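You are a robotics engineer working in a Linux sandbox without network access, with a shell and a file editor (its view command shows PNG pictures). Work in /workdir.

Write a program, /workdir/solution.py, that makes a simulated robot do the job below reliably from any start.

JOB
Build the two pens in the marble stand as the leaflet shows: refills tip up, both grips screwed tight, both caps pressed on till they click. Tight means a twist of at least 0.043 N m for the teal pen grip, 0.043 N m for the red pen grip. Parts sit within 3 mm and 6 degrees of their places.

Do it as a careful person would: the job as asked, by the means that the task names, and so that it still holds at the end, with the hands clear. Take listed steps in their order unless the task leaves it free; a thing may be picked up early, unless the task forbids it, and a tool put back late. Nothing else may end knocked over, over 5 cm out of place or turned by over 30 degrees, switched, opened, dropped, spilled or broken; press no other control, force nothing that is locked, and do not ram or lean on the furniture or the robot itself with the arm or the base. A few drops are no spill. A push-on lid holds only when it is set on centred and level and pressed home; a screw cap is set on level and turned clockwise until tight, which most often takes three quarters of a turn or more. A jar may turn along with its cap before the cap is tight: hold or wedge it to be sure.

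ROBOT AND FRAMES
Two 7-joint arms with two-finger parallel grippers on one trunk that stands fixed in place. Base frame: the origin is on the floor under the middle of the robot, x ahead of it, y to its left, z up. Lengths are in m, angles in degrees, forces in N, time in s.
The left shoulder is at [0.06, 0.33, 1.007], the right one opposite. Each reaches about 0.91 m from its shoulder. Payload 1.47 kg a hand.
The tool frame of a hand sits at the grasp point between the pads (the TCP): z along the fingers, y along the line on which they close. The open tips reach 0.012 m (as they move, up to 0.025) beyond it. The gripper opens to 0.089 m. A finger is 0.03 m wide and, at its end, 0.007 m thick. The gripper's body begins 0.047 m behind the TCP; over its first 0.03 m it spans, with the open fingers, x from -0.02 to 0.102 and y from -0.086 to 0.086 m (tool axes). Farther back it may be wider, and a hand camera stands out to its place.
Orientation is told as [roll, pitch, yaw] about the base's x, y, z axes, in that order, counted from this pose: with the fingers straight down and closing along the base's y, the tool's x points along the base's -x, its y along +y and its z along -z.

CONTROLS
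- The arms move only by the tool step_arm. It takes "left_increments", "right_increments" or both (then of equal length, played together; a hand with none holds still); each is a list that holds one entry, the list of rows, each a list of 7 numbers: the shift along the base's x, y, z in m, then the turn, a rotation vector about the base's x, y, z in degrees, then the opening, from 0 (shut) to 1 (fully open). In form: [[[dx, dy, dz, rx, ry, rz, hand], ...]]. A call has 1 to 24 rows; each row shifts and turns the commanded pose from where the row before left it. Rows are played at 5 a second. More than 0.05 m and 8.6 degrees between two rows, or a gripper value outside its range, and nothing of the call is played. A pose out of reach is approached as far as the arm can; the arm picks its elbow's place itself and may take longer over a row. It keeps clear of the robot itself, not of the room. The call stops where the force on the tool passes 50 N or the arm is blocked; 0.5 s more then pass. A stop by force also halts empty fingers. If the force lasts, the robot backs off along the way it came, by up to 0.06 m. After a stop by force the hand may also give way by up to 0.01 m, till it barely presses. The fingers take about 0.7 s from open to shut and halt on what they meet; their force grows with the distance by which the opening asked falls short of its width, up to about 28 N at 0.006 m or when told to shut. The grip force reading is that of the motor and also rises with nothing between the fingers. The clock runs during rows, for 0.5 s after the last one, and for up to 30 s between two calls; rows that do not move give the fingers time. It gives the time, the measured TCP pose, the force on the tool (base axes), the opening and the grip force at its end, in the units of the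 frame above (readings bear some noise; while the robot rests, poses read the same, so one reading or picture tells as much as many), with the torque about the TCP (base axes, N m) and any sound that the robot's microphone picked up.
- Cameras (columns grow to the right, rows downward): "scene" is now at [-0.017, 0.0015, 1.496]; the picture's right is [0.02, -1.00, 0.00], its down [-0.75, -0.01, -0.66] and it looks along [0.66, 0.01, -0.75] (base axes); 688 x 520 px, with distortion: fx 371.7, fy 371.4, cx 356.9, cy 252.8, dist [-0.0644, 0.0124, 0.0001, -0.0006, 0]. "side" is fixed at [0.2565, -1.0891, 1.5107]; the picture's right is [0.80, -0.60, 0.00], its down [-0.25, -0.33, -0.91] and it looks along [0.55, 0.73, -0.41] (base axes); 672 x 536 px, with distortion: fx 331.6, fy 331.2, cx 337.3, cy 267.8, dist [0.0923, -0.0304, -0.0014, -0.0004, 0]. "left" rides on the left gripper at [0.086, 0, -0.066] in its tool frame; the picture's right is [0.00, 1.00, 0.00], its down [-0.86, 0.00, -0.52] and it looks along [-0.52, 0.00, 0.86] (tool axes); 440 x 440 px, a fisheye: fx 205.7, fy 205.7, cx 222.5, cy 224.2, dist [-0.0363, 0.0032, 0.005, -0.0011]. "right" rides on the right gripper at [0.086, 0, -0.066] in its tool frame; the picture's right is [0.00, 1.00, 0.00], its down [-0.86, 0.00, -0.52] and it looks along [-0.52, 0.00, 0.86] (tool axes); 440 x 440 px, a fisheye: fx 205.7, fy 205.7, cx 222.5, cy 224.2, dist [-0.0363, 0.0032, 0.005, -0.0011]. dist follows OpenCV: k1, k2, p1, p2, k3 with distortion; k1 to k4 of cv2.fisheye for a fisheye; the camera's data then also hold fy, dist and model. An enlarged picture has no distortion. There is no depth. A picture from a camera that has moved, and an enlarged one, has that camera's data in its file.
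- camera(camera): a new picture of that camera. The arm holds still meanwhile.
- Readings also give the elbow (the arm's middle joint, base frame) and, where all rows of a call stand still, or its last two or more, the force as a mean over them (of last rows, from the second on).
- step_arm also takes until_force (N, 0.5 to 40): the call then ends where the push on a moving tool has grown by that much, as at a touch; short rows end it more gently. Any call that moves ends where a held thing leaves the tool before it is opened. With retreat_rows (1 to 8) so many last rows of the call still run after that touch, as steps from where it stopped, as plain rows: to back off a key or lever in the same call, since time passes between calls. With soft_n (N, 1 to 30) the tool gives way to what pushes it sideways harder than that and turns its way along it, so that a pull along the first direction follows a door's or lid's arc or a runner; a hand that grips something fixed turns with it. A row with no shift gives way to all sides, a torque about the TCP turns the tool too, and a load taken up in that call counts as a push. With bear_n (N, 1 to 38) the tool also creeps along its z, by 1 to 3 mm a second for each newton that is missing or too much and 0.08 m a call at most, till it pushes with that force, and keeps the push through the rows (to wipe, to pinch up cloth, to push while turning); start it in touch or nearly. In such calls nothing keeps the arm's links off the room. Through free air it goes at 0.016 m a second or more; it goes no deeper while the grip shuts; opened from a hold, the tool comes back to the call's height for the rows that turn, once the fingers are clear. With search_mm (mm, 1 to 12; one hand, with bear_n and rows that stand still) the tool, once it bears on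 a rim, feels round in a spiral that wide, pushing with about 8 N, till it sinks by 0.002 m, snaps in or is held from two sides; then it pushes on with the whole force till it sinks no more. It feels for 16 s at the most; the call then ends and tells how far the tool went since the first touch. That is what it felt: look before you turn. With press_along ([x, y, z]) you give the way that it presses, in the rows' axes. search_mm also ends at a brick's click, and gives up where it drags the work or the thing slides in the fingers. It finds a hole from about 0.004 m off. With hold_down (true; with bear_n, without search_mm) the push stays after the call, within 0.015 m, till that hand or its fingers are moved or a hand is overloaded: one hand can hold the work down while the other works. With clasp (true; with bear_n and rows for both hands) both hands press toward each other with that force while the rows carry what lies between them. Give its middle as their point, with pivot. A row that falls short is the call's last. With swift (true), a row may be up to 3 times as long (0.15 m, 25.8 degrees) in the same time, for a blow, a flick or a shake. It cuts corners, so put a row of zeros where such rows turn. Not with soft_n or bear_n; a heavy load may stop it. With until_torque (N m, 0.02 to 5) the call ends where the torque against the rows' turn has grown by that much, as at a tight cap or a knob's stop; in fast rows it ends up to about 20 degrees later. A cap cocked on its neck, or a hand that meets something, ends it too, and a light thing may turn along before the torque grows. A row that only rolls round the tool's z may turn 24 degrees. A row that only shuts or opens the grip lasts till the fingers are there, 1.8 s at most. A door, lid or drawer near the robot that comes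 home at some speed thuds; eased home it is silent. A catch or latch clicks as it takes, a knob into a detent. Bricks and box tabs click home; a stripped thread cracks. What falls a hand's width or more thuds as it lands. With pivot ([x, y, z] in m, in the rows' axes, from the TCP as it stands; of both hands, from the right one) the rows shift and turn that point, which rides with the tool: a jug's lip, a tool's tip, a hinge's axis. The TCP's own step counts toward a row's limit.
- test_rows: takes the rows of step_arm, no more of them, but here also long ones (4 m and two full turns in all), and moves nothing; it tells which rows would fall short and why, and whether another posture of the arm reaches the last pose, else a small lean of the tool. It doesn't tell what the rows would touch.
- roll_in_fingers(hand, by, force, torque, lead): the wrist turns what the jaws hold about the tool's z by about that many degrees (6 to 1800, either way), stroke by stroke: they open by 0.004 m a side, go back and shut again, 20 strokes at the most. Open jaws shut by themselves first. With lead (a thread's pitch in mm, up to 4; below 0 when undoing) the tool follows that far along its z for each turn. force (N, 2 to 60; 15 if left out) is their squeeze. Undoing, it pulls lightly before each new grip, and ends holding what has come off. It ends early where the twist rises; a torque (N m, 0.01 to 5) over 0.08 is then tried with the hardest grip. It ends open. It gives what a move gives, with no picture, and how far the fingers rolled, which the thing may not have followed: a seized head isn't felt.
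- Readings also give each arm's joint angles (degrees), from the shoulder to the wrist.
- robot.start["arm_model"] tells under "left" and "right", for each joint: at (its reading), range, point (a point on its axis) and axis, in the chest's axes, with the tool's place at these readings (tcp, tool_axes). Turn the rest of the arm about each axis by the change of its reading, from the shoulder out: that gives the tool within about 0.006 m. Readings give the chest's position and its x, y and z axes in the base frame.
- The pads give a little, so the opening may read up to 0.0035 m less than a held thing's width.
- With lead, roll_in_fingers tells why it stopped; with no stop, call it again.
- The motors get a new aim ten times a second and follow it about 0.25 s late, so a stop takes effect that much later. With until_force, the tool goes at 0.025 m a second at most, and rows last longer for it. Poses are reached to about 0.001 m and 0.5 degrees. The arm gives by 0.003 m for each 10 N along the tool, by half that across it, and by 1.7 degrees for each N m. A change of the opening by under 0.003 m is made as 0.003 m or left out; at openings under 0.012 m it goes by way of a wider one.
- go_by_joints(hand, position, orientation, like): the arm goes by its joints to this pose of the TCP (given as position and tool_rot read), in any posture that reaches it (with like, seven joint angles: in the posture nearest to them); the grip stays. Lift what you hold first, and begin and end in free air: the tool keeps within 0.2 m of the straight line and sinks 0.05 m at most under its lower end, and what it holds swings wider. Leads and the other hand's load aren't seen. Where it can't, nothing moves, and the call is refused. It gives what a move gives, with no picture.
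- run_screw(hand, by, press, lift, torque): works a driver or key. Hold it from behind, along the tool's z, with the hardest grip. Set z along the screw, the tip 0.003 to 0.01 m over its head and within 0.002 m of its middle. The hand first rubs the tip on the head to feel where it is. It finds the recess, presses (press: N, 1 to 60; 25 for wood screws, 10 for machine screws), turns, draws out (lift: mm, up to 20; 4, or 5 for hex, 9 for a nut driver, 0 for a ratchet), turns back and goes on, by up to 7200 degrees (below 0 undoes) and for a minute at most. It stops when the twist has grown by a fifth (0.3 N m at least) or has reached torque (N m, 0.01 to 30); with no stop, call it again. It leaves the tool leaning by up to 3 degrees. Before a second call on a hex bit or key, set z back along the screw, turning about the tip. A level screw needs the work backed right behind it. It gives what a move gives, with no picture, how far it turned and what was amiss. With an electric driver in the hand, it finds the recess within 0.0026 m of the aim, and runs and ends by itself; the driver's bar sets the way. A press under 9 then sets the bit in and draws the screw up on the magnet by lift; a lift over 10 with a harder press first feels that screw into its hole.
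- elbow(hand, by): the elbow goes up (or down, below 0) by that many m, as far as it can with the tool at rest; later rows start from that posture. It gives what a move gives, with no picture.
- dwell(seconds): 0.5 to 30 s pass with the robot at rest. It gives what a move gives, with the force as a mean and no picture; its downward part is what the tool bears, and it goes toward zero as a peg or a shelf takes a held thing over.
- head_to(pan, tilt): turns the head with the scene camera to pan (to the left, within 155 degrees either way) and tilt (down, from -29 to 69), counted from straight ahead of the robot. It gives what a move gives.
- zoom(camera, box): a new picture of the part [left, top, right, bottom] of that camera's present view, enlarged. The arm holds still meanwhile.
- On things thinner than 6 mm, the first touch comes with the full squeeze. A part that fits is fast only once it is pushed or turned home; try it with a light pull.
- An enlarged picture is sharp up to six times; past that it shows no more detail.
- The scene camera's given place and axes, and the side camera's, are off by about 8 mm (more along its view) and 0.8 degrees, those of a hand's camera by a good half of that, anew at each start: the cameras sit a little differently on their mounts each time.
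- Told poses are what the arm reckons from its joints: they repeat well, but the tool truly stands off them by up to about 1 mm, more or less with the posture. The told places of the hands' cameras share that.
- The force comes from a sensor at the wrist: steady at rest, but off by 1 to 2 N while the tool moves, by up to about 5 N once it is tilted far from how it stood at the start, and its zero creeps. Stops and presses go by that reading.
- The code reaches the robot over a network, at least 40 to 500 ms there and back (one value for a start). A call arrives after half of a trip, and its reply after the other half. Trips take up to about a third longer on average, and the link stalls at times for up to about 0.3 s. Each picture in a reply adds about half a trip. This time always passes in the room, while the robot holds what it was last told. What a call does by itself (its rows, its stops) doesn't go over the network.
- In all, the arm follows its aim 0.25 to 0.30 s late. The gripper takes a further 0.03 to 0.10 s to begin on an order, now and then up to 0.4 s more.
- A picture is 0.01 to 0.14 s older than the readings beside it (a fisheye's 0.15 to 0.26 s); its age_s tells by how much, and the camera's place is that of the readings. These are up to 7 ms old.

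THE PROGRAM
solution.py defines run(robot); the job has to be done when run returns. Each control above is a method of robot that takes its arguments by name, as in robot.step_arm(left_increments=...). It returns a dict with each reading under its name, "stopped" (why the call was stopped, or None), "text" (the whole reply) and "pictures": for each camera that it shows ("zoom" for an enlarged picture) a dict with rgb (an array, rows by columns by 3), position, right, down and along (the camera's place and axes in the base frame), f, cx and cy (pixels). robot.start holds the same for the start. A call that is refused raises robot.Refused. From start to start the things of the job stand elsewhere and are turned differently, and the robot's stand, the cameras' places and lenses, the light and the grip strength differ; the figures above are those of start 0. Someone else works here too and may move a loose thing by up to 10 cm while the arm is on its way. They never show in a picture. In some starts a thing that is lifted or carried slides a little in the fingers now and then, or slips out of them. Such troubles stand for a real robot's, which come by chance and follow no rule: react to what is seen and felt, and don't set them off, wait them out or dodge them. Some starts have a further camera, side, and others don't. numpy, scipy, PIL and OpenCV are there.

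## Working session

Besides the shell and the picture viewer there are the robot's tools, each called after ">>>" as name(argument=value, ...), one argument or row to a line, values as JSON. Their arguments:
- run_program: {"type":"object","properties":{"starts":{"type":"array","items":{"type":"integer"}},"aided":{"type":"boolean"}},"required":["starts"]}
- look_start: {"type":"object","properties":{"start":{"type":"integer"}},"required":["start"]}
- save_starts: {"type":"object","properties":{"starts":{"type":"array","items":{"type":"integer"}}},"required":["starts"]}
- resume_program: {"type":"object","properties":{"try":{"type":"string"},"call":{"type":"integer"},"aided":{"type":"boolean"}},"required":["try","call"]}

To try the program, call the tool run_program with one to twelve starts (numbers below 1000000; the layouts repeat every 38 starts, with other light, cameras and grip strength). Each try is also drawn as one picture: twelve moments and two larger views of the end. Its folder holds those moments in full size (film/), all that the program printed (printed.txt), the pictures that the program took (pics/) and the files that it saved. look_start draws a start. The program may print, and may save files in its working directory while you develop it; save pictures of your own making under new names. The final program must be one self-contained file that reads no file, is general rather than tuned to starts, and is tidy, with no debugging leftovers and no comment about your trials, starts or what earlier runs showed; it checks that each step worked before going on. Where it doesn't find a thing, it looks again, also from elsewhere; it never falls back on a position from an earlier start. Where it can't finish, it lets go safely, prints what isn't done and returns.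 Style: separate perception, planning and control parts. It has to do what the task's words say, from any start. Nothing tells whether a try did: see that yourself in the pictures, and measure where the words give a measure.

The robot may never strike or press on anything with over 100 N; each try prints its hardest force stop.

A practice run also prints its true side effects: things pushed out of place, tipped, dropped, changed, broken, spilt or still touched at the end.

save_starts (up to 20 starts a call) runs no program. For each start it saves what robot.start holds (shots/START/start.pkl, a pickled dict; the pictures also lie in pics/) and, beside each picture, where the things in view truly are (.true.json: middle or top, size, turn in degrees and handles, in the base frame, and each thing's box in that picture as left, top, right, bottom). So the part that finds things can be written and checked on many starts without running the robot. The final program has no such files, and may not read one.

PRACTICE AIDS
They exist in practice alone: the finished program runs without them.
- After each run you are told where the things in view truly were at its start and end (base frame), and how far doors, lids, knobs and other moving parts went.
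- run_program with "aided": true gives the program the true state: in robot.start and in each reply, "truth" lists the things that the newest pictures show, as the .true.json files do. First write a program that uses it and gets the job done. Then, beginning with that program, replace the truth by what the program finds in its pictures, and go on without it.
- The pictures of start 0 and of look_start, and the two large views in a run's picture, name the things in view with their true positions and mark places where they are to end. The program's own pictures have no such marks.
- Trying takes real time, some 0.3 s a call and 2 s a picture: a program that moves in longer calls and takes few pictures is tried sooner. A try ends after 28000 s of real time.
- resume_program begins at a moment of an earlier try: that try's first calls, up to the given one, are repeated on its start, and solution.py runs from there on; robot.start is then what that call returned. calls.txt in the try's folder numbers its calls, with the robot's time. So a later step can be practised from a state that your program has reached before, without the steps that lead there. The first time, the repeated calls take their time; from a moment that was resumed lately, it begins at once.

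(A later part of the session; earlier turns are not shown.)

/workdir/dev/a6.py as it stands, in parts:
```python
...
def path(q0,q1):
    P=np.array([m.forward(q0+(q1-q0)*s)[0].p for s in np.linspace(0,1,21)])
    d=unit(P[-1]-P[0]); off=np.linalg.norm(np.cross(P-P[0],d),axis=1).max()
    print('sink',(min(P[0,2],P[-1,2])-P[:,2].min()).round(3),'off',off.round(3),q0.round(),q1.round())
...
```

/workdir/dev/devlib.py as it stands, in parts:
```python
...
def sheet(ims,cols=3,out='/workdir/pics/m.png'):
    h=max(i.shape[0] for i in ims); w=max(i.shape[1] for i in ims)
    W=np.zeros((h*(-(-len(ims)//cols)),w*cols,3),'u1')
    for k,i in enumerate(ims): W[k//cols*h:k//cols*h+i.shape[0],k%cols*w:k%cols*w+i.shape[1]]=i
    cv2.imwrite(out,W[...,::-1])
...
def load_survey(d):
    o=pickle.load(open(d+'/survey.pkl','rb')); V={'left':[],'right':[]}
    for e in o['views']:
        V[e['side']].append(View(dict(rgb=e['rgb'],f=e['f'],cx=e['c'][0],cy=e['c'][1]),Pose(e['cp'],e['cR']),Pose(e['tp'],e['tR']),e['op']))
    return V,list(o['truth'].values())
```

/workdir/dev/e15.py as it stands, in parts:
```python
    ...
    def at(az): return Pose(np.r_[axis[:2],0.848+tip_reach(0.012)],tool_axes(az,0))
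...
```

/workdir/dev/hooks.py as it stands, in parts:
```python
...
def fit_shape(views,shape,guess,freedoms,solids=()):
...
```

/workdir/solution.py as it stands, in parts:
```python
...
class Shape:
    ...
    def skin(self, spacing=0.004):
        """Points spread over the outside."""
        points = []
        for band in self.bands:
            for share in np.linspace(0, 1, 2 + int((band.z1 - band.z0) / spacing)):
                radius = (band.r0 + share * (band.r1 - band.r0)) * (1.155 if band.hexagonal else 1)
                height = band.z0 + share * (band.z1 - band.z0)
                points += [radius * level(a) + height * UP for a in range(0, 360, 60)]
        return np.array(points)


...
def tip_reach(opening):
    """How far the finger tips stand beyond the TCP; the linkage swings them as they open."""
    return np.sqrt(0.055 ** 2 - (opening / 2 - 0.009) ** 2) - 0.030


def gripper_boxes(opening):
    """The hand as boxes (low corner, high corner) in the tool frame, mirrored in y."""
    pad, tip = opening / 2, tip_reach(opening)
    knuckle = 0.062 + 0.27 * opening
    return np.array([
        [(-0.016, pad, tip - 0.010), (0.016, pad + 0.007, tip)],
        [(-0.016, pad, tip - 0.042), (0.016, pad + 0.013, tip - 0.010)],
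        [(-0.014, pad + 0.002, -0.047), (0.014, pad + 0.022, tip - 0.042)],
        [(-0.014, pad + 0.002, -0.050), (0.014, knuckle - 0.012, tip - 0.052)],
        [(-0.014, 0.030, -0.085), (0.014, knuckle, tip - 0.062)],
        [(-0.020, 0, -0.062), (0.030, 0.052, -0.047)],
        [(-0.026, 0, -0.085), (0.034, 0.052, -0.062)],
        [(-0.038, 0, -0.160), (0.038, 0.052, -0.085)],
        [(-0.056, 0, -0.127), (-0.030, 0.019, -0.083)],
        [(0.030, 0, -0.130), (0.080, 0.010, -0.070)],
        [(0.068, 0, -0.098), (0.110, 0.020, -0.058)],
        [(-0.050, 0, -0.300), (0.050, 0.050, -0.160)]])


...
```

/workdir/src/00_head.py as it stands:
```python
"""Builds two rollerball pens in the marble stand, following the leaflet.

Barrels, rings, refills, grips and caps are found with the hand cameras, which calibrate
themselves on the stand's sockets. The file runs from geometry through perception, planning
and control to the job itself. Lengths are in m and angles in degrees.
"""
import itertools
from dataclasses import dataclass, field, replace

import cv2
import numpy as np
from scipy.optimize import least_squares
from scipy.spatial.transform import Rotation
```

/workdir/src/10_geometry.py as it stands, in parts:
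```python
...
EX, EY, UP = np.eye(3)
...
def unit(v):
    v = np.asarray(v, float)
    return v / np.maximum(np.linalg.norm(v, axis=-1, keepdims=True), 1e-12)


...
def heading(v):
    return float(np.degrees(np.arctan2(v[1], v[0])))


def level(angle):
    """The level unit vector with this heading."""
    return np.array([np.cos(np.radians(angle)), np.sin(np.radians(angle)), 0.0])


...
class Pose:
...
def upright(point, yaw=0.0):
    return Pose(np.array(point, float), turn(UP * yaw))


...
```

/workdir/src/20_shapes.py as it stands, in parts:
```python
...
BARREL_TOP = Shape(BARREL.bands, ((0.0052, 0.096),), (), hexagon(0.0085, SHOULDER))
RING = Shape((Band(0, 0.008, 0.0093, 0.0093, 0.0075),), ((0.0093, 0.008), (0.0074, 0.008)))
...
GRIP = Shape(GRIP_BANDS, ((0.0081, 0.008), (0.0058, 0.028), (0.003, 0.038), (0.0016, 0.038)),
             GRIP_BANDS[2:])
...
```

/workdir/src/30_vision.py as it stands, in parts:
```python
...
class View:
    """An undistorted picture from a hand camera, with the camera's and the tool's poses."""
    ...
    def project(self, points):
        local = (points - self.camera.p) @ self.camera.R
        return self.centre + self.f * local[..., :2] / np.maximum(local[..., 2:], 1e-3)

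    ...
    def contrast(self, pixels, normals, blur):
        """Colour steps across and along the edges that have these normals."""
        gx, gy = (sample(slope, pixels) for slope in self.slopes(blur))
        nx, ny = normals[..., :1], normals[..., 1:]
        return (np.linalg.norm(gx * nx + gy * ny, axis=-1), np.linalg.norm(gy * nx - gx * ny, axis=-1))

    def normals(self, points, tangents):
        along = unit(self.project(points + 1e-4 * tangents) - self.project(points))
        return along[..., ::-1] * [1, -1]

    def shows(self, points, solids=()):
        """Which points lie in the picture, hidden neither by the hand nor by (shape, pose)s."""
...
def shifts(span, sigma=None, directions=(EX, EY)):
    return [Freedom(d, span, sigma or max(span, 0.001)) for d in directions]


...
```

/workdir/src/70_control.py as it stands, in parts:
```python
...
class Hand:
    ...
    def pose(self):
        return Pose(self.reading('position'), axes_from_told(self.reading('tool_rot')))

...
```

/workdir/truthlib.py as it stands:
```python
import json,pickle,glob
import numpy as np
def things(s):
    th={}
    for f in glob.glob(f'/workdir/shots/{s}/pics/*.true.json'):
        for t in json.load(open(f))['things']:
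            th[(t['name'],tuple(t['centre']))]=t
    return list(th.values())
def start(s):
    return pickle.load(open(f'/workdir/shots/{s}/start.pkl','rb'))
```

View /workdir/pics/m.png

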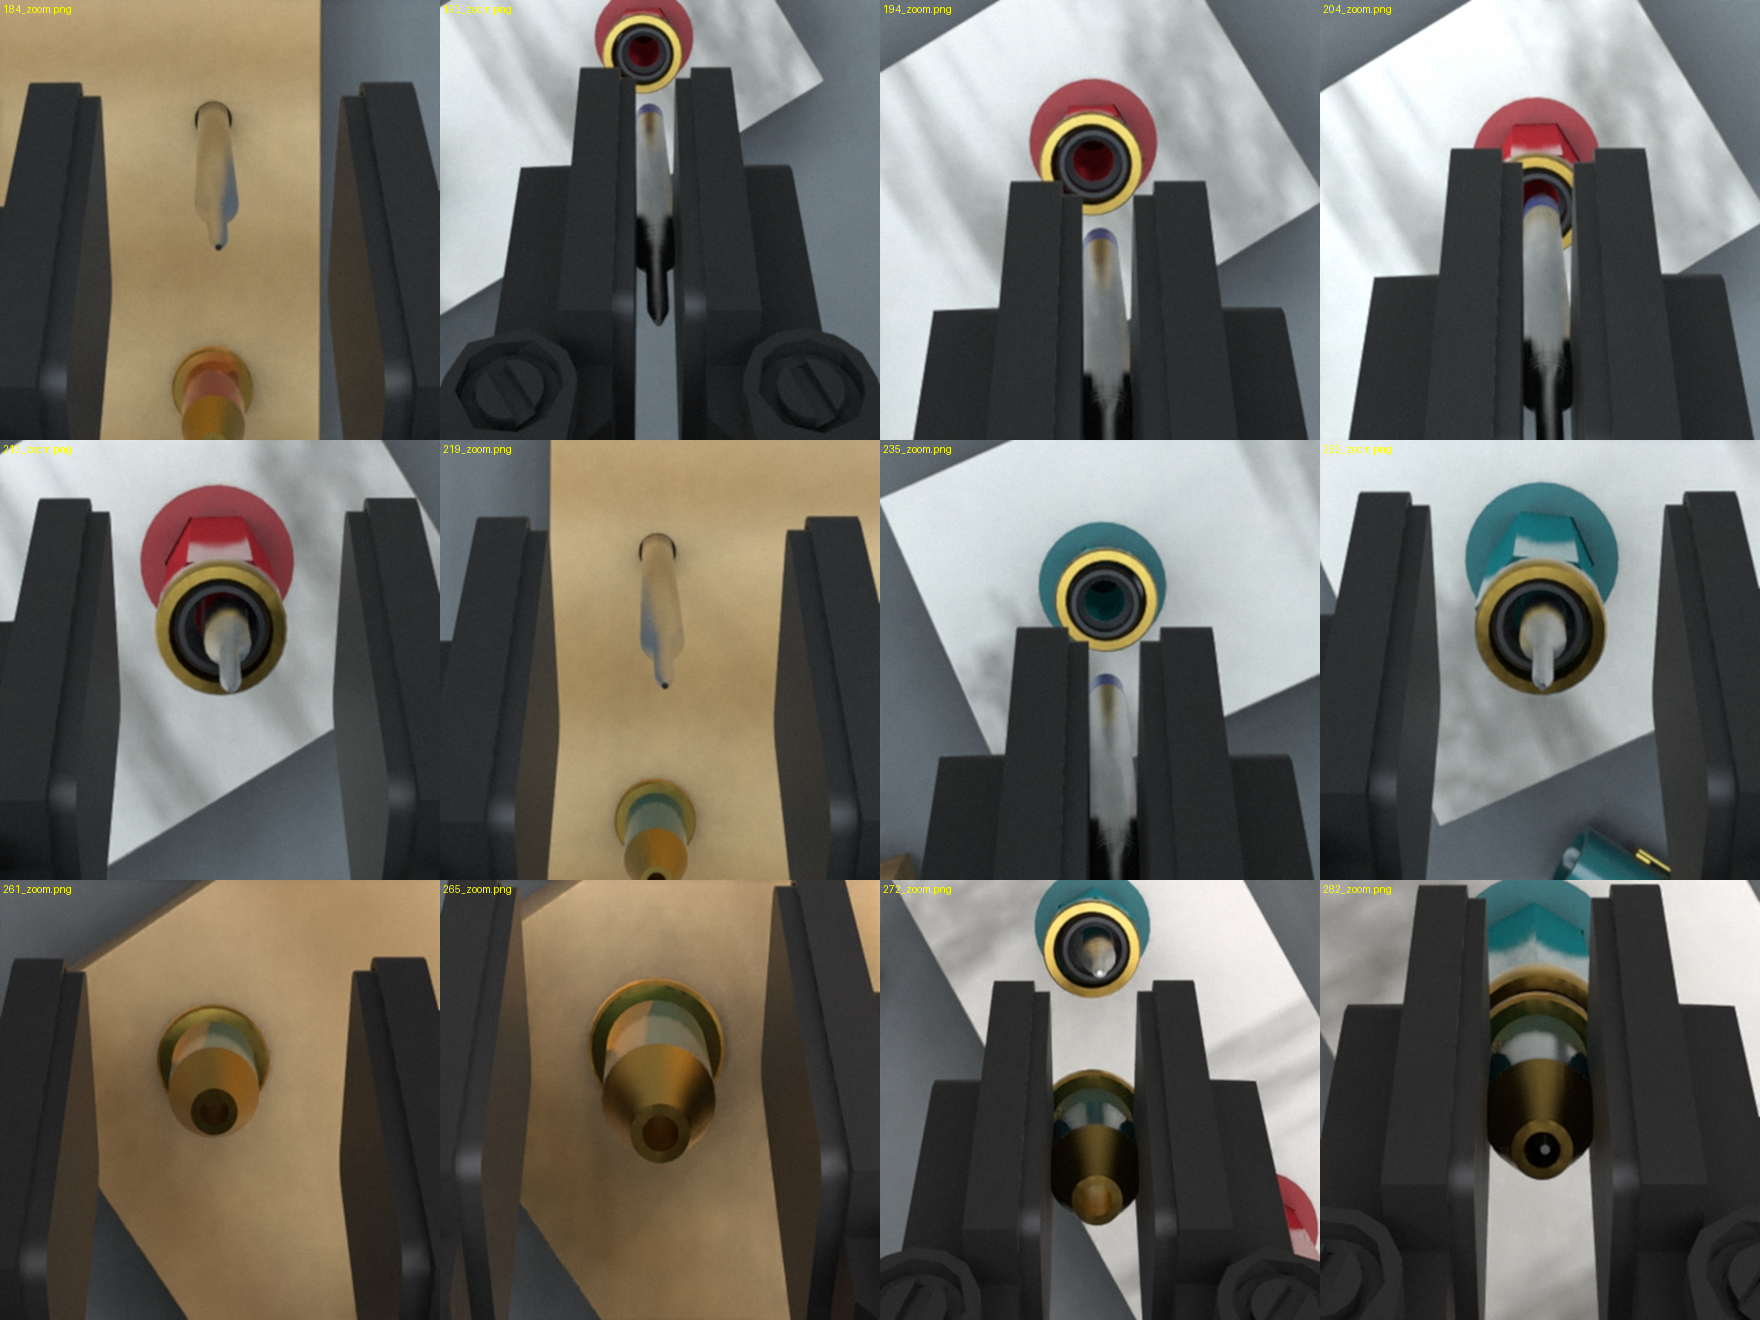

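```bash
cd /workdir; cat >> dev/devlib.py <<'EOF'
import os,re
from PIL import Image
def run_views(d):
    d=d if d.startswith('/') else '/workdir/runs/'+d
    ps=sorted(glob.glob(d+'/pics/*_zoom.png'),key=lambda f:int(os.path.basename(f).split('_')[0])); vs=sorted(glob.glob(d+'/view*.npz'),key=lambda f:int(re.findall(r'\d+',os.path.basename(f))[0]))
    ps=ps[len(ps)-len(vs):]; out={}
    for p,f in zip(ps,vs):
        e=np.load(f); v=View(dict(rgb=np.array(Image.open(p).convert('RGB')),f=float(e['f']),cx=e['c'][0],cy=e['c'][1]),Pose(e['cp'],e['cR']),Pose(e['tp'],e['tR']),float(e['op']))
        v.tag=int(re.findall(r'\d+',os.path.basename(f))[0]); v.pic=int(os.path.basename(p).split('_')[0]); v.side=str(e['side']); out[v.tag]=v
    return out
EOF
cat > dev/a8.py <<'EOF'
exec(open('/workdir/dev/devlib.py').read())
def profile(v,pose,z,r0,r1):
    a=np.linspace(0,2*np.pi,180,False); rs=np.arange(r0,r1,0.00005); out=[]
    for r in rs:
        P=pose(np.c_[r*np.cos(a),r*np.sin(a),0*a+z]); T=np.c_[-np.sin(a),np.cos(a),0*a]@pose.R.T
        ac,al=v.contrast(v.project(P),v.normals(P,T),1.0); out.append(np.median(ac))
    out=np.array(out); return [(round(rs[i]*1000,2),round(float(out[i]),1)) for i in range(1,len(rs)-1) if out[i]>out[i-1] and out[i]>=out[i+1] and out[i]>0.4]
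for d,pics in (('008_start12',None),('009_start12',None),('010_start12',(194,213,235,252)),('012_start12',(272,))):
    V=run_views(d)
    for v in V.values():
        if pics and v.pic not in pics: continue
        for hole in ([.62,.08],[.62,-.01]):
            g=upright(hole+[.748]); 
            if not v.shows(g.at(0.096)[None])[0] or (d[2]=='8' and v.tag<60): continue
            f=fit_shape([v],BARREL_TOP,g,shifts(0.003),[(RING,upright(g.at(0.088)))] if d[2]!='8' and pics else [])
            print(d,v.pic,'%.2f'%f.quality,f.pose.p.round(4),profile(v,f.pose,0.096,0.003,0.008))
            if d[2]!='8':
                f=fit_shape([v],RING,upright(g.at(0.088)),shifts(0.002)); print('     ring %.2f'%f.quality,f.pose.p.round(4),profile(v,f.pose,0.008,0.007,0.011))
V=run_views('012_start12')
for v in V.values():
    if v.pic in(261,265):
        f=fit_shape([v],GRIP,upright([.4425,.245,.761])  if 0 else upright([.448,.245,.761]),shifts(0.003)); print('grip',v.pic,f.quality,f.pose.p.round(4))
        for z in (0.007,0.008,0.0085,0.027,0.028,0.029,0.038): print('   ',z,profile(v,f.pose,z,0.001,0.0095))
v=[v for v in run_views('015_start12').values() if v.pic==507][0]
f=fit_shape([v],GRIP,upright([.62,.08,.837]),shifts(0.003)); print('grip',v.pic,f.quality,f.pose.p.round(4))
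for z in (0.007,0.008,0.0085,0.027,0.028,0.029,0.038): print('   ',z,profile(v,f.pose,z,0.001,0.0099))
EOF
python3 dev/a8.py; python3 - <<'EOF'
import sys; sys.path.insert(0,'/workdir')
from truthlib import *
for t in things(12): print(t['name'],t['size'],t['centre'][2])
EOF
```

```text
008_start12 75 0.95 [0.6205 0.079  0.748 ] [(np.float64(3.3), 0.5), (np.float64(3.55), 0.6), (np.float64(3.65), 0.6), (np.float64(5.35), 4.2), (np.float64(6.3), 1.6), (np.float64(6.85), 2.3), (np.float64(7.5), 0.5), (np.float64(7.75), 0.6), (np.float64(7.9), 0.7)]
008_start12 90 0.24 [ 0.6226 -0.0076  0.748 ] [(np.float64(4.35), 0.5), (np.float64(4.75), 0.6), (np.float64(4.9), 0.5), (np.float64(5.05), 0.5), (np.float64(6.45), 0.4)]
008_start12 100 0.11 [ 0.6221 -0.0122  0.748 ] []
008_start12 113 0.96 [ 0.6204 -0.0105  0.748 ] [(np.float64(3.25), 0.8), (np.float64(3.4), 0.8), (np.float64(3.6), 0.8), (np.float64(3.9), 0.5), (np.float64(4.35), 0.4), (np.float64(4.85), 0.5), (np.float64(5.35), 4.1), (np.float64(6.25), 1.6), (np.float64(6.8), 2.5), (np.float64(7.45), 0.5), (np.float64(7.6), 0.5), (np.float64(7.8), 0.7)]
009_start12 133 0.91 [0.6202 0.0789 0.748 ] [(np.float64(5.35), 4.6), (np.float64(6.25), 2.1), (np.float64(6.7), 1.9)]
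     ring 0.30 [0.6213 0.0789 0.836 ] [(np.float64(7.25), 2.8), (np.float64(7.35), 2.8), (np.float64(7.8), 1.7)]
009_start12 139 0.66 [0.62   0.0793 0.748 ] [(np.float64(4.1), 0.5), (np.float64(4.35), 0.4), (np.float64(4.55), 0.4), (np.float64(4.75), 0.4), (np.float64(5.25), 1.8), (np.float64(6.05), 2.9), (np.float64(6.4), 1.9), (np.float64(6.8), 0.7), (np.float64(6.95), 0.7), (np.float64(7.55), 1.1), (np.float64(7.8), 1.0)]
     ring 0.40 [0.6188 0.0796 0.836 ] [(np.float64(7.4), 1.5), (np.float64(7.5), 1.4), (np.float64(7.6), 1.4), (np.float64(7.75), 1.3), (np.float64(8.0), 1.3), (np.float64(8.25), 1.1), (np.float64(8.7), 1.2), (np.float64(9.0), 1.3), (np.float64(9.4), 2.1), (np.float64(9.65), 2.4), (np.float64(9.8), 2.2), (np.float64(10.2), 0.9), (np.float64(10.75), 0.4)]
009_start12 141 0.52 [0.6201 0.0791 0.748 ] [(np.float64(5.3), 2.9), (np.float64(6.3), 2.0), (np.float64(6.65), 1.2), (np.float64(6.8), 1.3), (np.float64(6.9), 1.3), (np.float64(7.1), 1.5), (np.float64(7.55), 0.6), (np.float64(7.85), 0.6)]
     ring 0.92 [0.6206 0.0786 0.836 ] [(np.float64(7.55), 5.0), (np.float64(9.25), 4.1), (np.float64(10.45), 0.4), (np.float64(10.55), 0.4), (np.float64(10.65), 0.4)]
009_start12 144 0.67 [0.6202 0.0791 0.748 ] [(np.float64(5.3), 4.4), (np.float64(6.25), 2.7), (np.float64(6.85), 2.6), (np.float64(7.1), 2.0), (np.float64(7.5), 1.1), (np.float64(7.85), 0.9)]
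     ring 0.98 [0.6207 0.0787 0.836 ] [(np.float64(7.5), 6.7), (np.float64(9.25), 5.2), (np.float64(9.8), 0.6), (np.float64(10.4), 0.5)]
009_start12 162 0.93 [ 0.6201 -0.0094  0.748 ] [(np.float64(3.05), 1.9), (np.float64(3.25), 2.1), (np.float64(3.7), 0.7), (np.float64(3.9), 0.8), (np.float64(4.4), 2.4), (np.float64(4.55), 1.9), (np.float64(5.35), 5.8), (np.float64(6.2), 3.6), (np.float64(6.75), 6.7), (np.float64(7.4), 0.7), (np.float64(7.6), 0.7), (np.float64(7.75), 0.5)]
     ring 0.28 [ 0.6209 -0.0079  0.836 ] [(np.float64(7.1), 1.9), (np.float64(7.35), 1.6), (np.float64(7.6), 1.2), (np.float64(7.8), 1.4), (np.float64(7.95), 1.1), (np.float64(8.25), 1.0), (np.float64(8.4), 1.0), (np.float64(8.7), 1.2), (np.float64(9.05), 0.9)]
009_start12 170 0.77 [ 0.6198 -0.0096  0.748 ] [(np.float64(3.05), 0.6), (np.float64(3.25), 0.6), (np.float64(3.5), 0.5), (np.float64(3.6), 0.5), (np.float64(3.8), 0.5), (np.float64(3.9), 0.4), (np.float64(4.7), 0.6), (np.float64(5.35), 4.2), (np.float64(6.25), 2.6), (np.float64(6.7), 2.3), (np.float64(6.85), 2.2), (np.float64(7.45), 1.2)]
     ring 0.44 [ 0.6194 -0.0097  0.836 ] [(np.float64(7.15), 1.0), (np.float64(7.5), 0.9), (np.float64(7.8), 2.5), (np.float64(8.2), 1.5), (np.float64(8.35), 1.5), (np.float64(8.55), 1.3), (np.float64(8.85), 1.6), (np.float64(9.25), 2.1), (np.float64(9.4), 2.0), (np.float64(9.6), 2.4), (np.float64(10.15), 0.8), (np.float64(10.7), 0.8), (np.float64(10.8), 0.8), (np.float64(10.9), 0.8)]
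009_start12 173 0.52 [ 0.6199 -0.0092  0.748 ] [(np.float64(3.2), 0.5), (np.float64(5.2), 3.4), (np.float64(5.4), 3.1), (np.float64(6.45), 3.2), (np.float64(7.25), 1.6), (np.float64(7.7), 2.2)]
     ring 0.76 [ 0.6203 -0.0087  0.836 ] [(np.float64(7.25), 2.7), (np.float64(7.5), 4.1), (np.float64(7.6), 3.9), (np.float64(9.2), 3.8), (np.float64(9.55), 1.7), (np.float64(10.1), 0.5), (np.float64(10.2), 0.5)]
009_start12 176 0.55 [ 0.6202 -0.0093  0.748 ] [(np.float64(3.5), 1.1), (np.float64(4.1), 0.4), (np.float64(4.2), 0.5), (np.float64(4.35), 0.5), (np.float64(4.6), 0.4), (np.float64(4.8), 0.6), (np.float64(5.35), 4.6), (np.float64(6.2), 3.5), (np.float64(6.75), 2.8), (np.float64(7.0), 1.5), (np.float64(7.3), 2.6), (np.float64(7.65), 2.7)]
     ring 0.94 [ 0.6203 -0.009   0.836 ] [(np.float64(7.55), 8.3), (np.float64(9.4), 4.6)]
010_start12 194 0.85 [ 0.6203 -0.0109  0.748 ] [(np.float64(3.4), 2.8), (np.float64(3.75), 2.2), (np.float64(3.95), 2.5), (np.float64(4.45), 1.8), (np.float64(4.85), 1.8), (np.float64(5.35), 4.6), (np.float64(5.8), 1.8), (np.float64(6.25), 5.7), (np.float64(6.7), 4.3), (np.float64(6.8), 4.2), (np.float64(7.2), 8.3), (np.float64(7.6), 4.8)]
     ring 1.00 [ 0.6204 -0.0103  0.836 ] [(np.float64(7.45), 13.5), (np.float64(9.3), 6.0)]
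010_start12 213 0.64 [ 0.62   -0.0111  0.748 ] [(np.float64(3.2), 1.3), (np.float64(3.45), 1.4), (np.float64(3.55), 1.4), (np.float64(3.65), 1.4), (np.float64(3.85), 1.4), (np.float64(4.3), 1.0), (np.float64(4.5), 0.9), (np.float64(5.35), 4.1), (np.float64(6.3), 3.6), (np.float64(6.9), 3.6), (np.float64(7.4), 5.9)]
     ring 0.89 [ 0.6198 -0.0108  0.836 ] [(np.float64(7.5), 9.6), (np.float64(9.4), 5.3)]
010_start12 235 0.64 [0.6203 0.079  0.748 ] [(np.float64(3.4), 2.6), (np.float64(3.7), 1.8), (np.float64(3.85), 2.2), (np.float64(4.45), 1.4), (np.float64(4.55), 1.4), (np.float64(4.85), 1.4), (np.float64(5.4), 4.6), (np.float64(5.75), 1.3), (np.float64(6.3), 5.7), (np.float64(7.15), 8.4), (np.float64(7.7), 8.0)]
     ring 1.00 [0.6206 0.0787 0.836 ] [(np.float64(7.45), 13.0), (np.float64(9.3), 6.2)]
010_start12 252 0.70 [0.6204 0.0795 0.748 ] [(np.float64(3.75), 1.4), (np.float64(3.9), 1.5), (np.float64(4.55), 1.1), (np.float64(5.2), 4.9), (np.float64(5.3), 4.8), (np.float64(6.3), 4.1), (np.float64(6.85), 4.4), (np.float64(7.1), 2.9), (np.float64(7.65), 1.5), (np.float64(7.75), 1.5)]
     ring 0.92 [0.6198 0.0797 0.836 ] [(np.float64(7.45), 7.5), (np.float64(9.3), 5.6)]
012_start12 272 0.70 [0.6203 0.081  0.748 ] [(np.float64(3.15), 1.1), (np.float64(3.75), 0.8), (np.float64(4.3), 2.3), (np.float64(4.8), 1.8), (np.float64(5.25), 4.6), (np.float64(5.8), 2.4), (np.float64(6.25), 5.5), (np.float64(6.9), 4.6), (np.float64(7.0), 4.6), (np.float64(7.25), 9.1), (np.float64(7.75), 7.9)]
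     ring 1.00 [0.6198 0.0809 0.836 ] [(np.float64(7.5), 14.7), (np.float64(9.3), 6.6)]
grip 261 0.6137566137566137 [0.4477 0.2456 0.761 ]
    0.007 [(np.float64(4.05), 0.4), (np.float64(5.75), 1.1), (np.float64(6.2), 0.6), (np.float64(6.45), 0.5), (np.float64(6.75), 0.4), (np.float64(7.45), 0.7), (np.float64(7.6), 0.8), (np.float64(8.1), 3.5)]
    0.008 [(np.float64(4.15), 0.8), (np.float64(5.8), 1.2), (np.float64(6.5), 0.5), (np.float64(6.7), 0.5), (np.float64(7.0), 0.4), (np.float64(7.75), 1.2), (np.float64(8.2), 3.9)]
    0.0085 [(np.float64(4.15), 0.9), (np.float64(5.85), 1.1), (np.float64(6.55), 0.5), (np.float64(6.65), 0.5), (np.float64(6.8), 0.4), (np.float64(7.8), 1.4), (np.float64(8.2), 4.0), (np.float64(9.15), 0.5)]
    0.027 [(np.float64(5.8), 2.1), (np.float64(6.25), 2.0)]
    0.028 [(np.float64(5.95), 2.5)]
    0.029 [(np.float64(5.9), 2.5)]
    0.038 [(np.float64(1.8), 1.3), (np.float64(2.9), 5.0)]
grip 265 0.6203208556149733 [0.448  0.2456 0.761 ]
    0.007 [(np.float64(5.7), 1.2), (np.float64(6.25), 0.8), (np.float64(6.7), 0.5), (np.float64(7.9), 2.4), (np.float64(9.05), 0.5)]
    0.008 [(np.float64(4.15), 0.5), (np.float64(4.25), 0.4), (np.float64(4.5), 0.4), (np.float64(4.65), 0.4), (np.float64(4.75), 0.4), (np.float64(4.9), 0.4), (np.float64(5.85), 1.9), (np.float64(6.85), 0.6), (np.float64(6.95), 0.6), (np.float64(7.9), 2.4), (np.float64(8.1), 2.7), (np.float64(8.4), 1.7), (np.float64(9.2), 0.4)]
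    0.0085 [(np.float64(4.15), 0.5), (np.float64(4.3), 0.5), (np.float64(4.65), 0.5), (np.float64(5.95), 2.5), (np.float64(6.65), 0.6), (np.float64(6.85), 0.6), (np.float64(7.05), 0.6), (np.float64(7.85), 2.6), (np.float64(8.05), 2.5)]
    0.027 [(np.float64(1.9), 0.4), (np.float64(2.45), 0.6), (np.float64(2.55), 0.6), (np.float64(2.8), 0.5), (np.float64(2.95), 0.4), (np.float64(3.15), 0.5), (np.float64(5.75), 1.7), (np.float64(6.0), 1.1), (np.float64(6.3), 0.6)]
    0.028 [(np.float64(2.1), 0.6), (np.float64(2.25), 0.5), (np.float64(2.65), 0.5), (np.float64(2.85), 0.5), (np.float64(5.2), 0.4), (np.float64(5.85), 2.6)]
    0.029 [(np.float64(1.8), 0.4), (np.float64(1.95), 0.4), (np.float64(2.15), 0.5), (np.float64(2.5), 0.5), (np.float64(2.9), 0.5), (np.float64(5.35), 0.4), (np.float64(5.45), 0.5), (np.float64(6.1), 2.6)]
    0.038 [(np.float64(1.4), 0.4), (np.float64(1.7), 1.8), (np.float64(1.85), 1.9), (np.float64(3.0), 2.0)]
grip 507 0.6190476190476191 [0.6205 0.0806 0.837 ]
    0.007 [(np.float64(3.3), 0.4), (np.float64(3.5), 0.5), (np.float64(3.6), 0.6), (np.float64(3.7), 0.7), (np.float64(5.75), 1.6), (np.float64(7.2), 0.5), (np.float64(7.55), 0.5), (np.float64(8.15), 1.6), (np.float64(8.65), 1.2), (np.float64(9.6), 4.0)]
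    0.008 [(np.float64(3.7), 0.5), (np.float64(3.8), 0.6), (np.float64(3.95), 0.7), (np.float64(4.1), 0.5), (np.float64(4.85), 0.4), (np.float64(5.85), 1.8), (np.float64(7.4), 0.5), (np.float64(7.75), 0.7), (np.float64(8.0), 1.2), (np.float64(8.2), 1.7), (np.float64(8.35), 1.7), (np.float64(8.95), 2.0), (np.float64(9.5), 3.9)]
    0.0085 [(np.float64(3.8), 0.5), (np.float64(4.0), 0.9), (np.float64(4.65), 0.4), (np.float64(4.75), 0.4), (np.float64(5.9), 1.8), (np.float64(6.7), 0.5), (np.float64(7.4), 0.4), (np.float64(7.8), 0.9), (np.float64(8.25), 1.9), (np.float64(9.1), 2.4), (np.float64(9.5), 3.8)]
    0.027 [(np.float64(5.85), 2.3), (np.float64(6.25), 3.6), (np.float64(7.1), 0.5), (np.float64(7.2), 0.5)]
    0.028 [(np.float64(6.0), 4.1), (np.float64(6.1), 4.1), (np.float64(7.0), 0.6), (np.float64(7.15), 0.6), (np.float64(7.5), 0.4)]
    0.029 [(np.float64(1.05), 0.6), (np.float64(1.15), 0.6), (np.float64(1.5), 0.4), (np.float64(2.65), 0.4), (np.float64(5.95), 5.3), (np.float64(6.6), 0.5), (np.float64(6.9), 0.7), (np.float64(7.05), 0.6), (np.float64(7.35), 0.5), (np.float64(7.45), 0.5)]
    0.038 [(np.float64(1.2), 4.8), (np.float64(1.65), 3.8), (np.float64(2.3), 0.5), (np.float64(2.75), 4.8), (np.float64(2.95), 5.6)]
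teal pen barrel [0.017, 0.02, 0.096] 0.794
brass ring [0.019, 0.019, 0.008] 0.744
pen refill [0.006, 0.006, 0.126] 0.809
red pen barrel [0.017, 0.02, 0.096] 0.794
brass ring [0.019, 0.019, 0.008] 0.744
pen refill [0.006, 0.006, 0.126] 0.809
teal pen grip [0.017, 0.016, 0.038] 0.78
teal pen cap [0.017, 0.019, 0.048] 0.748
red pen grip [0.017, 0.016, 0.038] 0.78
red pen cap [0.017, 0.019, 0.048] 0.76
marble pen stand [0.17, 0.08, 0.04] 0.76
peg board [0.096, 0.11, 0.024] 0.752
diamond border block [0.19, 0.017, 0.023] 0.752
leaflet [0.42, 0.193, 0.265] 0.873
barrel rack [0.096, 0.16, 0.028] 0.754
letter w block [0.044, 0.034, 0.023] 0.752
```

```bash
cd /workdir; cp -r src dev/src_v1; cat > src/20_shapes.py <<'EOF'
# ======================================================================================
# Shapes of the things and of the gripper
# ======================================================================================

@dataclass(frozen=True)
class Band:
    """A slice of a thing along its z axis: a cone or tube, round or hexagonal."""
    z0: float
    z1: float
    r0: float
    r1: float
    bore: float = 0.0
    hexagonal: bool = False

    def contains(self, points):
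        x, y, z = np.moveaxis(points, -1, 0)
        radius = np.hypot(x, y)
        outward = np.maximum(abs(y), 0.5 * abs(y) + 0.866 * abs(x)) if self.hexagonal else radius
        limit = self.r0 + (self.r1 - self.r0) * (z - self.z0) / (self.z1 - self.z0)
        return (z > self.z0) & (z < self.z1) & (outward < limit - 1e-4) & (radius >= self.bore)

    def skin(self, spacing=0.004):
        shares = np.linspace(0, 1, 2 + int((self.z1 - self.z0) / spacing))
        around = np.array([level(a) * (1.155 if self.hexagonal and a % 60 == 0 else 1) for a in range(0, 360, 30)])
        return np.vstack([(self.r0 + s * (self.r1 - self.r0)) * around + (self.z0 + s * (self.z1 - self.z0)) * UP
                          for s in shares])


@dataclass(frozen=True)
class Block:
    """A box between two corners."""
    low: tuple
    high: tuple

    def contains(self, points):
        return np.all((points > np.array(self.low) + 2e-4) & (points < np.array(self.high) - 2e-4), axis=-1)

    def skin(self, spacing=0.005):
        x, y, z = (np.linspace(a, b, 2 + int((b - a) / spacing)) for a, b in zip(self.low, self.high))
        grid = np.stack(np.meshgrid(x, y, z, indexing='ij'), -1)
        inside = np.zeros(grid.shape[:3], bool)
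        inside[1:-1, 1:-1, :-1] = True
        return grid[~inside]

    def outline(self):
        """The edges round the top."""
        (x0, y0, _), (x1, y1, z) = self.low, self.high
        return polygon([(x0, y0, z), (x1, y0, z), (x1, y1, z), (x0, y1, z)])

    def uprights(self):
        return tuple((np.r_[corner[:2], self.low[2]], corner) for corner, _ in self.outline())


@dataclass(frozen=True)
class Shape:
    """A thing in its own frame. A part has its origin at its foot, and its z axis points to
    the end that is on top in the finished pen."""
    body: tuple
    circles: tuple = ()     # (radius, height[, x, y]) of round edges that show in a picture
    flanks: tuple = ()      # bands whose outline shows in a picture
    lines: tuple = ()       # (start, end) of straight edges that show in a picture
    painted: tuple = ()     # bands that bear the thing's colour

    def contains(self, points):
        return np.any([piece.contains(points) for piece in self.body], axis=0)

    @cached_property
    def skin(self):
        """Points spread over the outside."""
        return np.vstack([piece.skin() for piece in self.body])

    @cached_property
    def length(self):
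        return float(self.skin[:, 2].max())

    def edges(self, eye, spacing):
        """Points and tangents of the edges, as seen from an eye in the thing's frame."""
        points, tangents = [], []
        for radius, height, *middle in self.circles:
            a = np.linspace(0, 2 * np.pi, int(np.clip(2 * np.pi * radius / spacing, 12, 100)), False)
            points.append(np.c_[radius * np.cos(a), radius * np.sin(a), 0 * a] + [*(middle or (0, 0)), height])
            tangents.append(np.c_[-np.sin(a), np.cos(a), 0 * a])
        lines = list(self.lines)
        for band in self.flanks:
            slope = (band.r1 - band.r0) / (band.z1 - band.z0)
            cosine = (band.r0 + slope * (eye[2] - band.z0)) / max(np.hypot(*eye[:2]), 1e-9)
            if abs(cosine) < 1:
                for sign in (-1, 1):
                    out = level(heading(eye) + sign * np.degrees(np.arccos(cosine)))
                    lines.append((band.r0 * out + band.z0 * UP, band.r1 * out + band.z1 * UP))
        for start, end in lines:
            seen_length = np.linalg.norm(np.cross(end - start, unit(eye - (start + end) / 2)))
            count = int(np.clip(seen_length / spacing, 2, 40))
            points.append(start + np.outer((np.arange(count) + 0.5) / count, end - start))
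            tangents.append(np.tile(unit(end - start), (count, 1)))
        return np.vstack(points), np.vstack(tangents)

    def paint(self, eye):
        """Points on the coloured bands that face the eye."""
        return np.array([1.02 * band.r0 * level(heading(eye) + a) + z * UP for band in self.painted
                         for z in np.linspace(band.z0, band.z1, 9)[1:-1] for a in (-40, -20, 20, 40)])


def polygon(corners):
    corners = np.array(corners, float)
    return tuple(zip(corners, np.roll(corners, -1, axis=0)))


def hexagon(apothem, height):
    return polygon([apothem / 0.866 * level(60 * k) + height * UP for k in range(6)])


SHOULDER = 0.088            # height of a barrel's shoulder, on which the ring rests
HEX_BODY = Band(0, SHOULDER, 0.0085, 0.0085, hexagonal=True)
NECK = Band(SHOULDER, 0.096, 0.0068, 0.0068, 0.0053)
NECK_RIMS = ((0.00533, NECK.z1), (0.00625, NECK.z1))
BARREL = Shape((HEX_BODY, NECK), NECK_RIMS, (NECK,),
               hexagon(0.0085, SHOULDER) + hexagon(0.0085, 0)
               + tuple((a, a + SHOULDER * UP) for a, _ in hexagon(0.0085, 0)), (HEX_BODY,))
BARREL_TOP = Shape(BARREL.body, NECK_RIMS, (), hexagon(0.0085, SHOULDER))
NECK_TOP = Shape(BARREL.body, NECK_RIMS)

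RING_BAND = Band(0, 0.008, 0.0093, 0.0093, 0.0075)
RING = Shape((RING_BAND,), ((0.0093, 0.008), (0.0075, 0.008)), (RING_BAND,))

REFILL_BANDS = (Band(0, 0.103, 0.003, 0.003), Band(0.103, 0.107, 0.003, 0.0012),
                Band(0.107, 0.123, 0.0012, 0.0012), Band(0.123, 0.126, 0.0012, 0.0005))
REFILL = Shape(REFILL_BANDS, ((0.003, 0.0), (0.003, 0.006)), REFILL_BANDS, (), (Band(0, 0.006, 0.003, 0.003),))

GRIP_BANDS = (Band(0, 0.007, 0.005, 0.005), Band(0.007, 0.0085, 0.0082, 0.0082),
              Band(0.0085, 0.0285, 0.00595, 0.00595), Band(0.0285, 0.038, 0.00595, 0.00295))
GRIP = Shape(GRIP_BANDS, ((0.0082, 0.0083), (0.00595, 0.0285), (0.00295, 0.038), (0.00175, 0.038)),
             GRIP_BANDS[:1] + GRIP_BANDS[2:], (), GRIP_BANDS[2:3])

CAP_BANDS = (Band(0, 0.0435, 0.0085, 0.0085), Band(0.0435, 0.046, 0.0085, 0.0085), Band(0.046, 0.048, 0.0085, 0.005))
CAP = Shape(CAP_BANDS, ((0.0085, 0.0), (0.0085, 0.0435), (0.0085, 0.046)), CAP_BANDS[:1], (), CAP_BANDS[:1])
CLIP_BAR = Block((0.0085, -0.00175, 0.013), (0.0106, 0.00175, 0.0455))      # on the cap's +x side
CLIP = Shape(CAP_BANDS + (CLIP_BAR,), (), (), CLIP_BAR.outline() + CLIP_BAR.uprights()[1:3])

# The stand, rack, board and leaflet have their origins on the table and x toward their backs.
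STAND_TOP = 0.040
SOCKET_FLOOR = 0.008
SOCKET_PLACES = {'teal': 0.045 * EY, 'red': -0.045 * EY}
COLLAR = 0.015
STAND_BLOCK = Block((-0.040, -0.085, 0), (0.040, 0.085, STAND_TOP))
STAND = Shape((STAND_BLOCK,), tuple((COLLAR, STAND_TOP, *p[:2]) for p in SOCKET_PLACES.values()), (),
              STAND_BLOCK.outline())
SOCKET = Shape((Band(-0.001, 0, COLLAR, COLLAR, COLLAR),), ((COLLAR, 0.0),), (), hexagon(0.0088, 0))

RACK_BLOCK = Block((-0.080, -0.048, 0), (0.080, 0.048, 0.028))
RACK = Shape((RACK_BLOCK,), (), (), RACK_BLOCK.outline())

PEG_PLACES = tuple(itertools.product((-0.031, 0.031), (-0.026, 0.026)))
BOARD_BLOCK = Block((-0.055, -0.048, 0), (0.055, 0.048, 0.012))
BOARD = Shape((BOARD_BLOCK, *(Block((x - 0.005, y - 0.005, 0.012), (x + 0.005, y + 0.005, 0.024))
                              for x, y in PEG_PLACES)),
              tuple((0.0055, 0.024, x, y) for x, y in PEG_PLACES), (), BOARD_BLOCK.outline())

LEAFLET_TOP = np.array([0.14, 0, 0.265])    # the sheet leans back from its lower edge to here
LEAFLET_CORNERS = [-0.21 * EY + 0.6 * LEAFLET_TOP, -0.21 * EY, 0.21 * EY, 0.21 * EY + 0.6 * LEAFLET_TOP]
LEAFLET_SHEET = np.array([s * LEAFLET_TOP + y * EY for s in np.linspace(0, 1, 21) for y in np.linspace(-0.21, 0.21, 36)])
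LEAFLET = Shape((Block((0, -0.21, 0), (0.193, 0.21, 0.001)),), (), (), polygon(LEAFLET_CORNERS)[:3])

FULL_OPENING = 0.089
PAD_HALF_WIDTH = 0.016
CAMERA_MOUNT = Pose(np.array([0.086, 0, -0.066]),
                    np.array([[0, 1, 0], [-0.8562, 0, -0.5167], [-0.5167, 0, 0.8562]]).T)


def tip_reach(opening):
    """How far the finger tips stand beyond the TCP; the linkage swings them as they open."""
    return np.sqrt(0.055 ** 2 - (opening / 2 - 0.009) ** 2) - 0.030


def gripper_boxes(opening):
    """The hand as boxes (low corner, high corner) in the tool frame, mirrored in y."""
    pad, tip = opening / 2, tip_reach(opening)
    knuckle = 0.062 + 0.27 * opening
    return np.array([
        [(-0.016, pad, tip - 0.010), (0.016, pad + 0.007, tip)],
        [(-0.016, pad, tip - 0.042), (0.016, pad + 0.013, tip - 0.010)],
        [(-0.014, pad + 0.002, -0.047), (0.014, pad + 0.022, tip - 0.042)],
        [(-0.014, pad + 0.002, -0.050), (0.014, knuckle - 0.012, tip - 0.052)],
        [(-0.014, 0.030, -0.085), (0.014, knuckle, tip - 0.062)],
        [(-0.020, 0, -0.062), (0.030, 0.052, -0.047)],
        [(-0.026, 0, -0.085), (0.034, 0.052, -0.062)],
        [(-0.038, 0, -0.160), (0.038, 0.052, -0.085)],
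        [(-0.056, 0, -0.127), (-0.030, 0.019, -0.083)],
        [(0.030, 0, -0.130), (0.080, 0.010, -0.070)],
        [(0.068, 0, -0.098), (0.110, 0.020, -0.058)],
        [(-0.050, 0, -0.300), (0.050, 0.050, -0.160)]])


def box_distances(points, boxes):
    """Distances of tool-frame points from each of the mirrored boxes."""
    points = np.array(points, np.float32)
    points[..., 1] = abs(points[..., 1])
    boxes = boxes.astype(np.float32)
    squares = sum(np.maximum(np.maximum(boxes[:, 0, k] - points[..., k, None], points[..., k, None] - boxes[:, 1, k]), 0) ** 2
                  for k in range(3))
    return np.sqrt(squares)


def box_corners(boxes):
    return np.array([(x, side * y, z) for box in boxes for x in box[:, 0] for y in box[:, 1]
                     for z in box[:, 2] for side in (-1, 1)])
EOF
sed -i 's/^from dataclasses import dataclass, field, replace/from dataclasses import dataclass, field, replace\nfrom functools import cached_property/' src/00_head.py
cat > dev/a9.py <<'EOF'
exec(open('/workdir/dev/devlib.py').read())
ims=[]
for d in sys.argv[1:]:
    V,T=load_survey('/workdir/runs/'+d)
    print([ (t['name'],t['centre'],t['yaw']) for t in T if t['name'] in('leaflet','marble pen stand','peg board')])
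    for side in V:
        for k in ((3,4) if side=='left' else (4,3)):
            ims.append(V[side][k].rgb.astype('u1'))
sheet(ims,4)
EOF
python3 dev/a9.py 023_start39 023_start123
```

```text
[('peg board', [0.687, -0.156, 0.752], -90.0)]
[('peg board', [0.621, -0.295, 0.752], -101.0), ('marble pen stand', [0.72, -0.115, 0.76], -90.0)]
```

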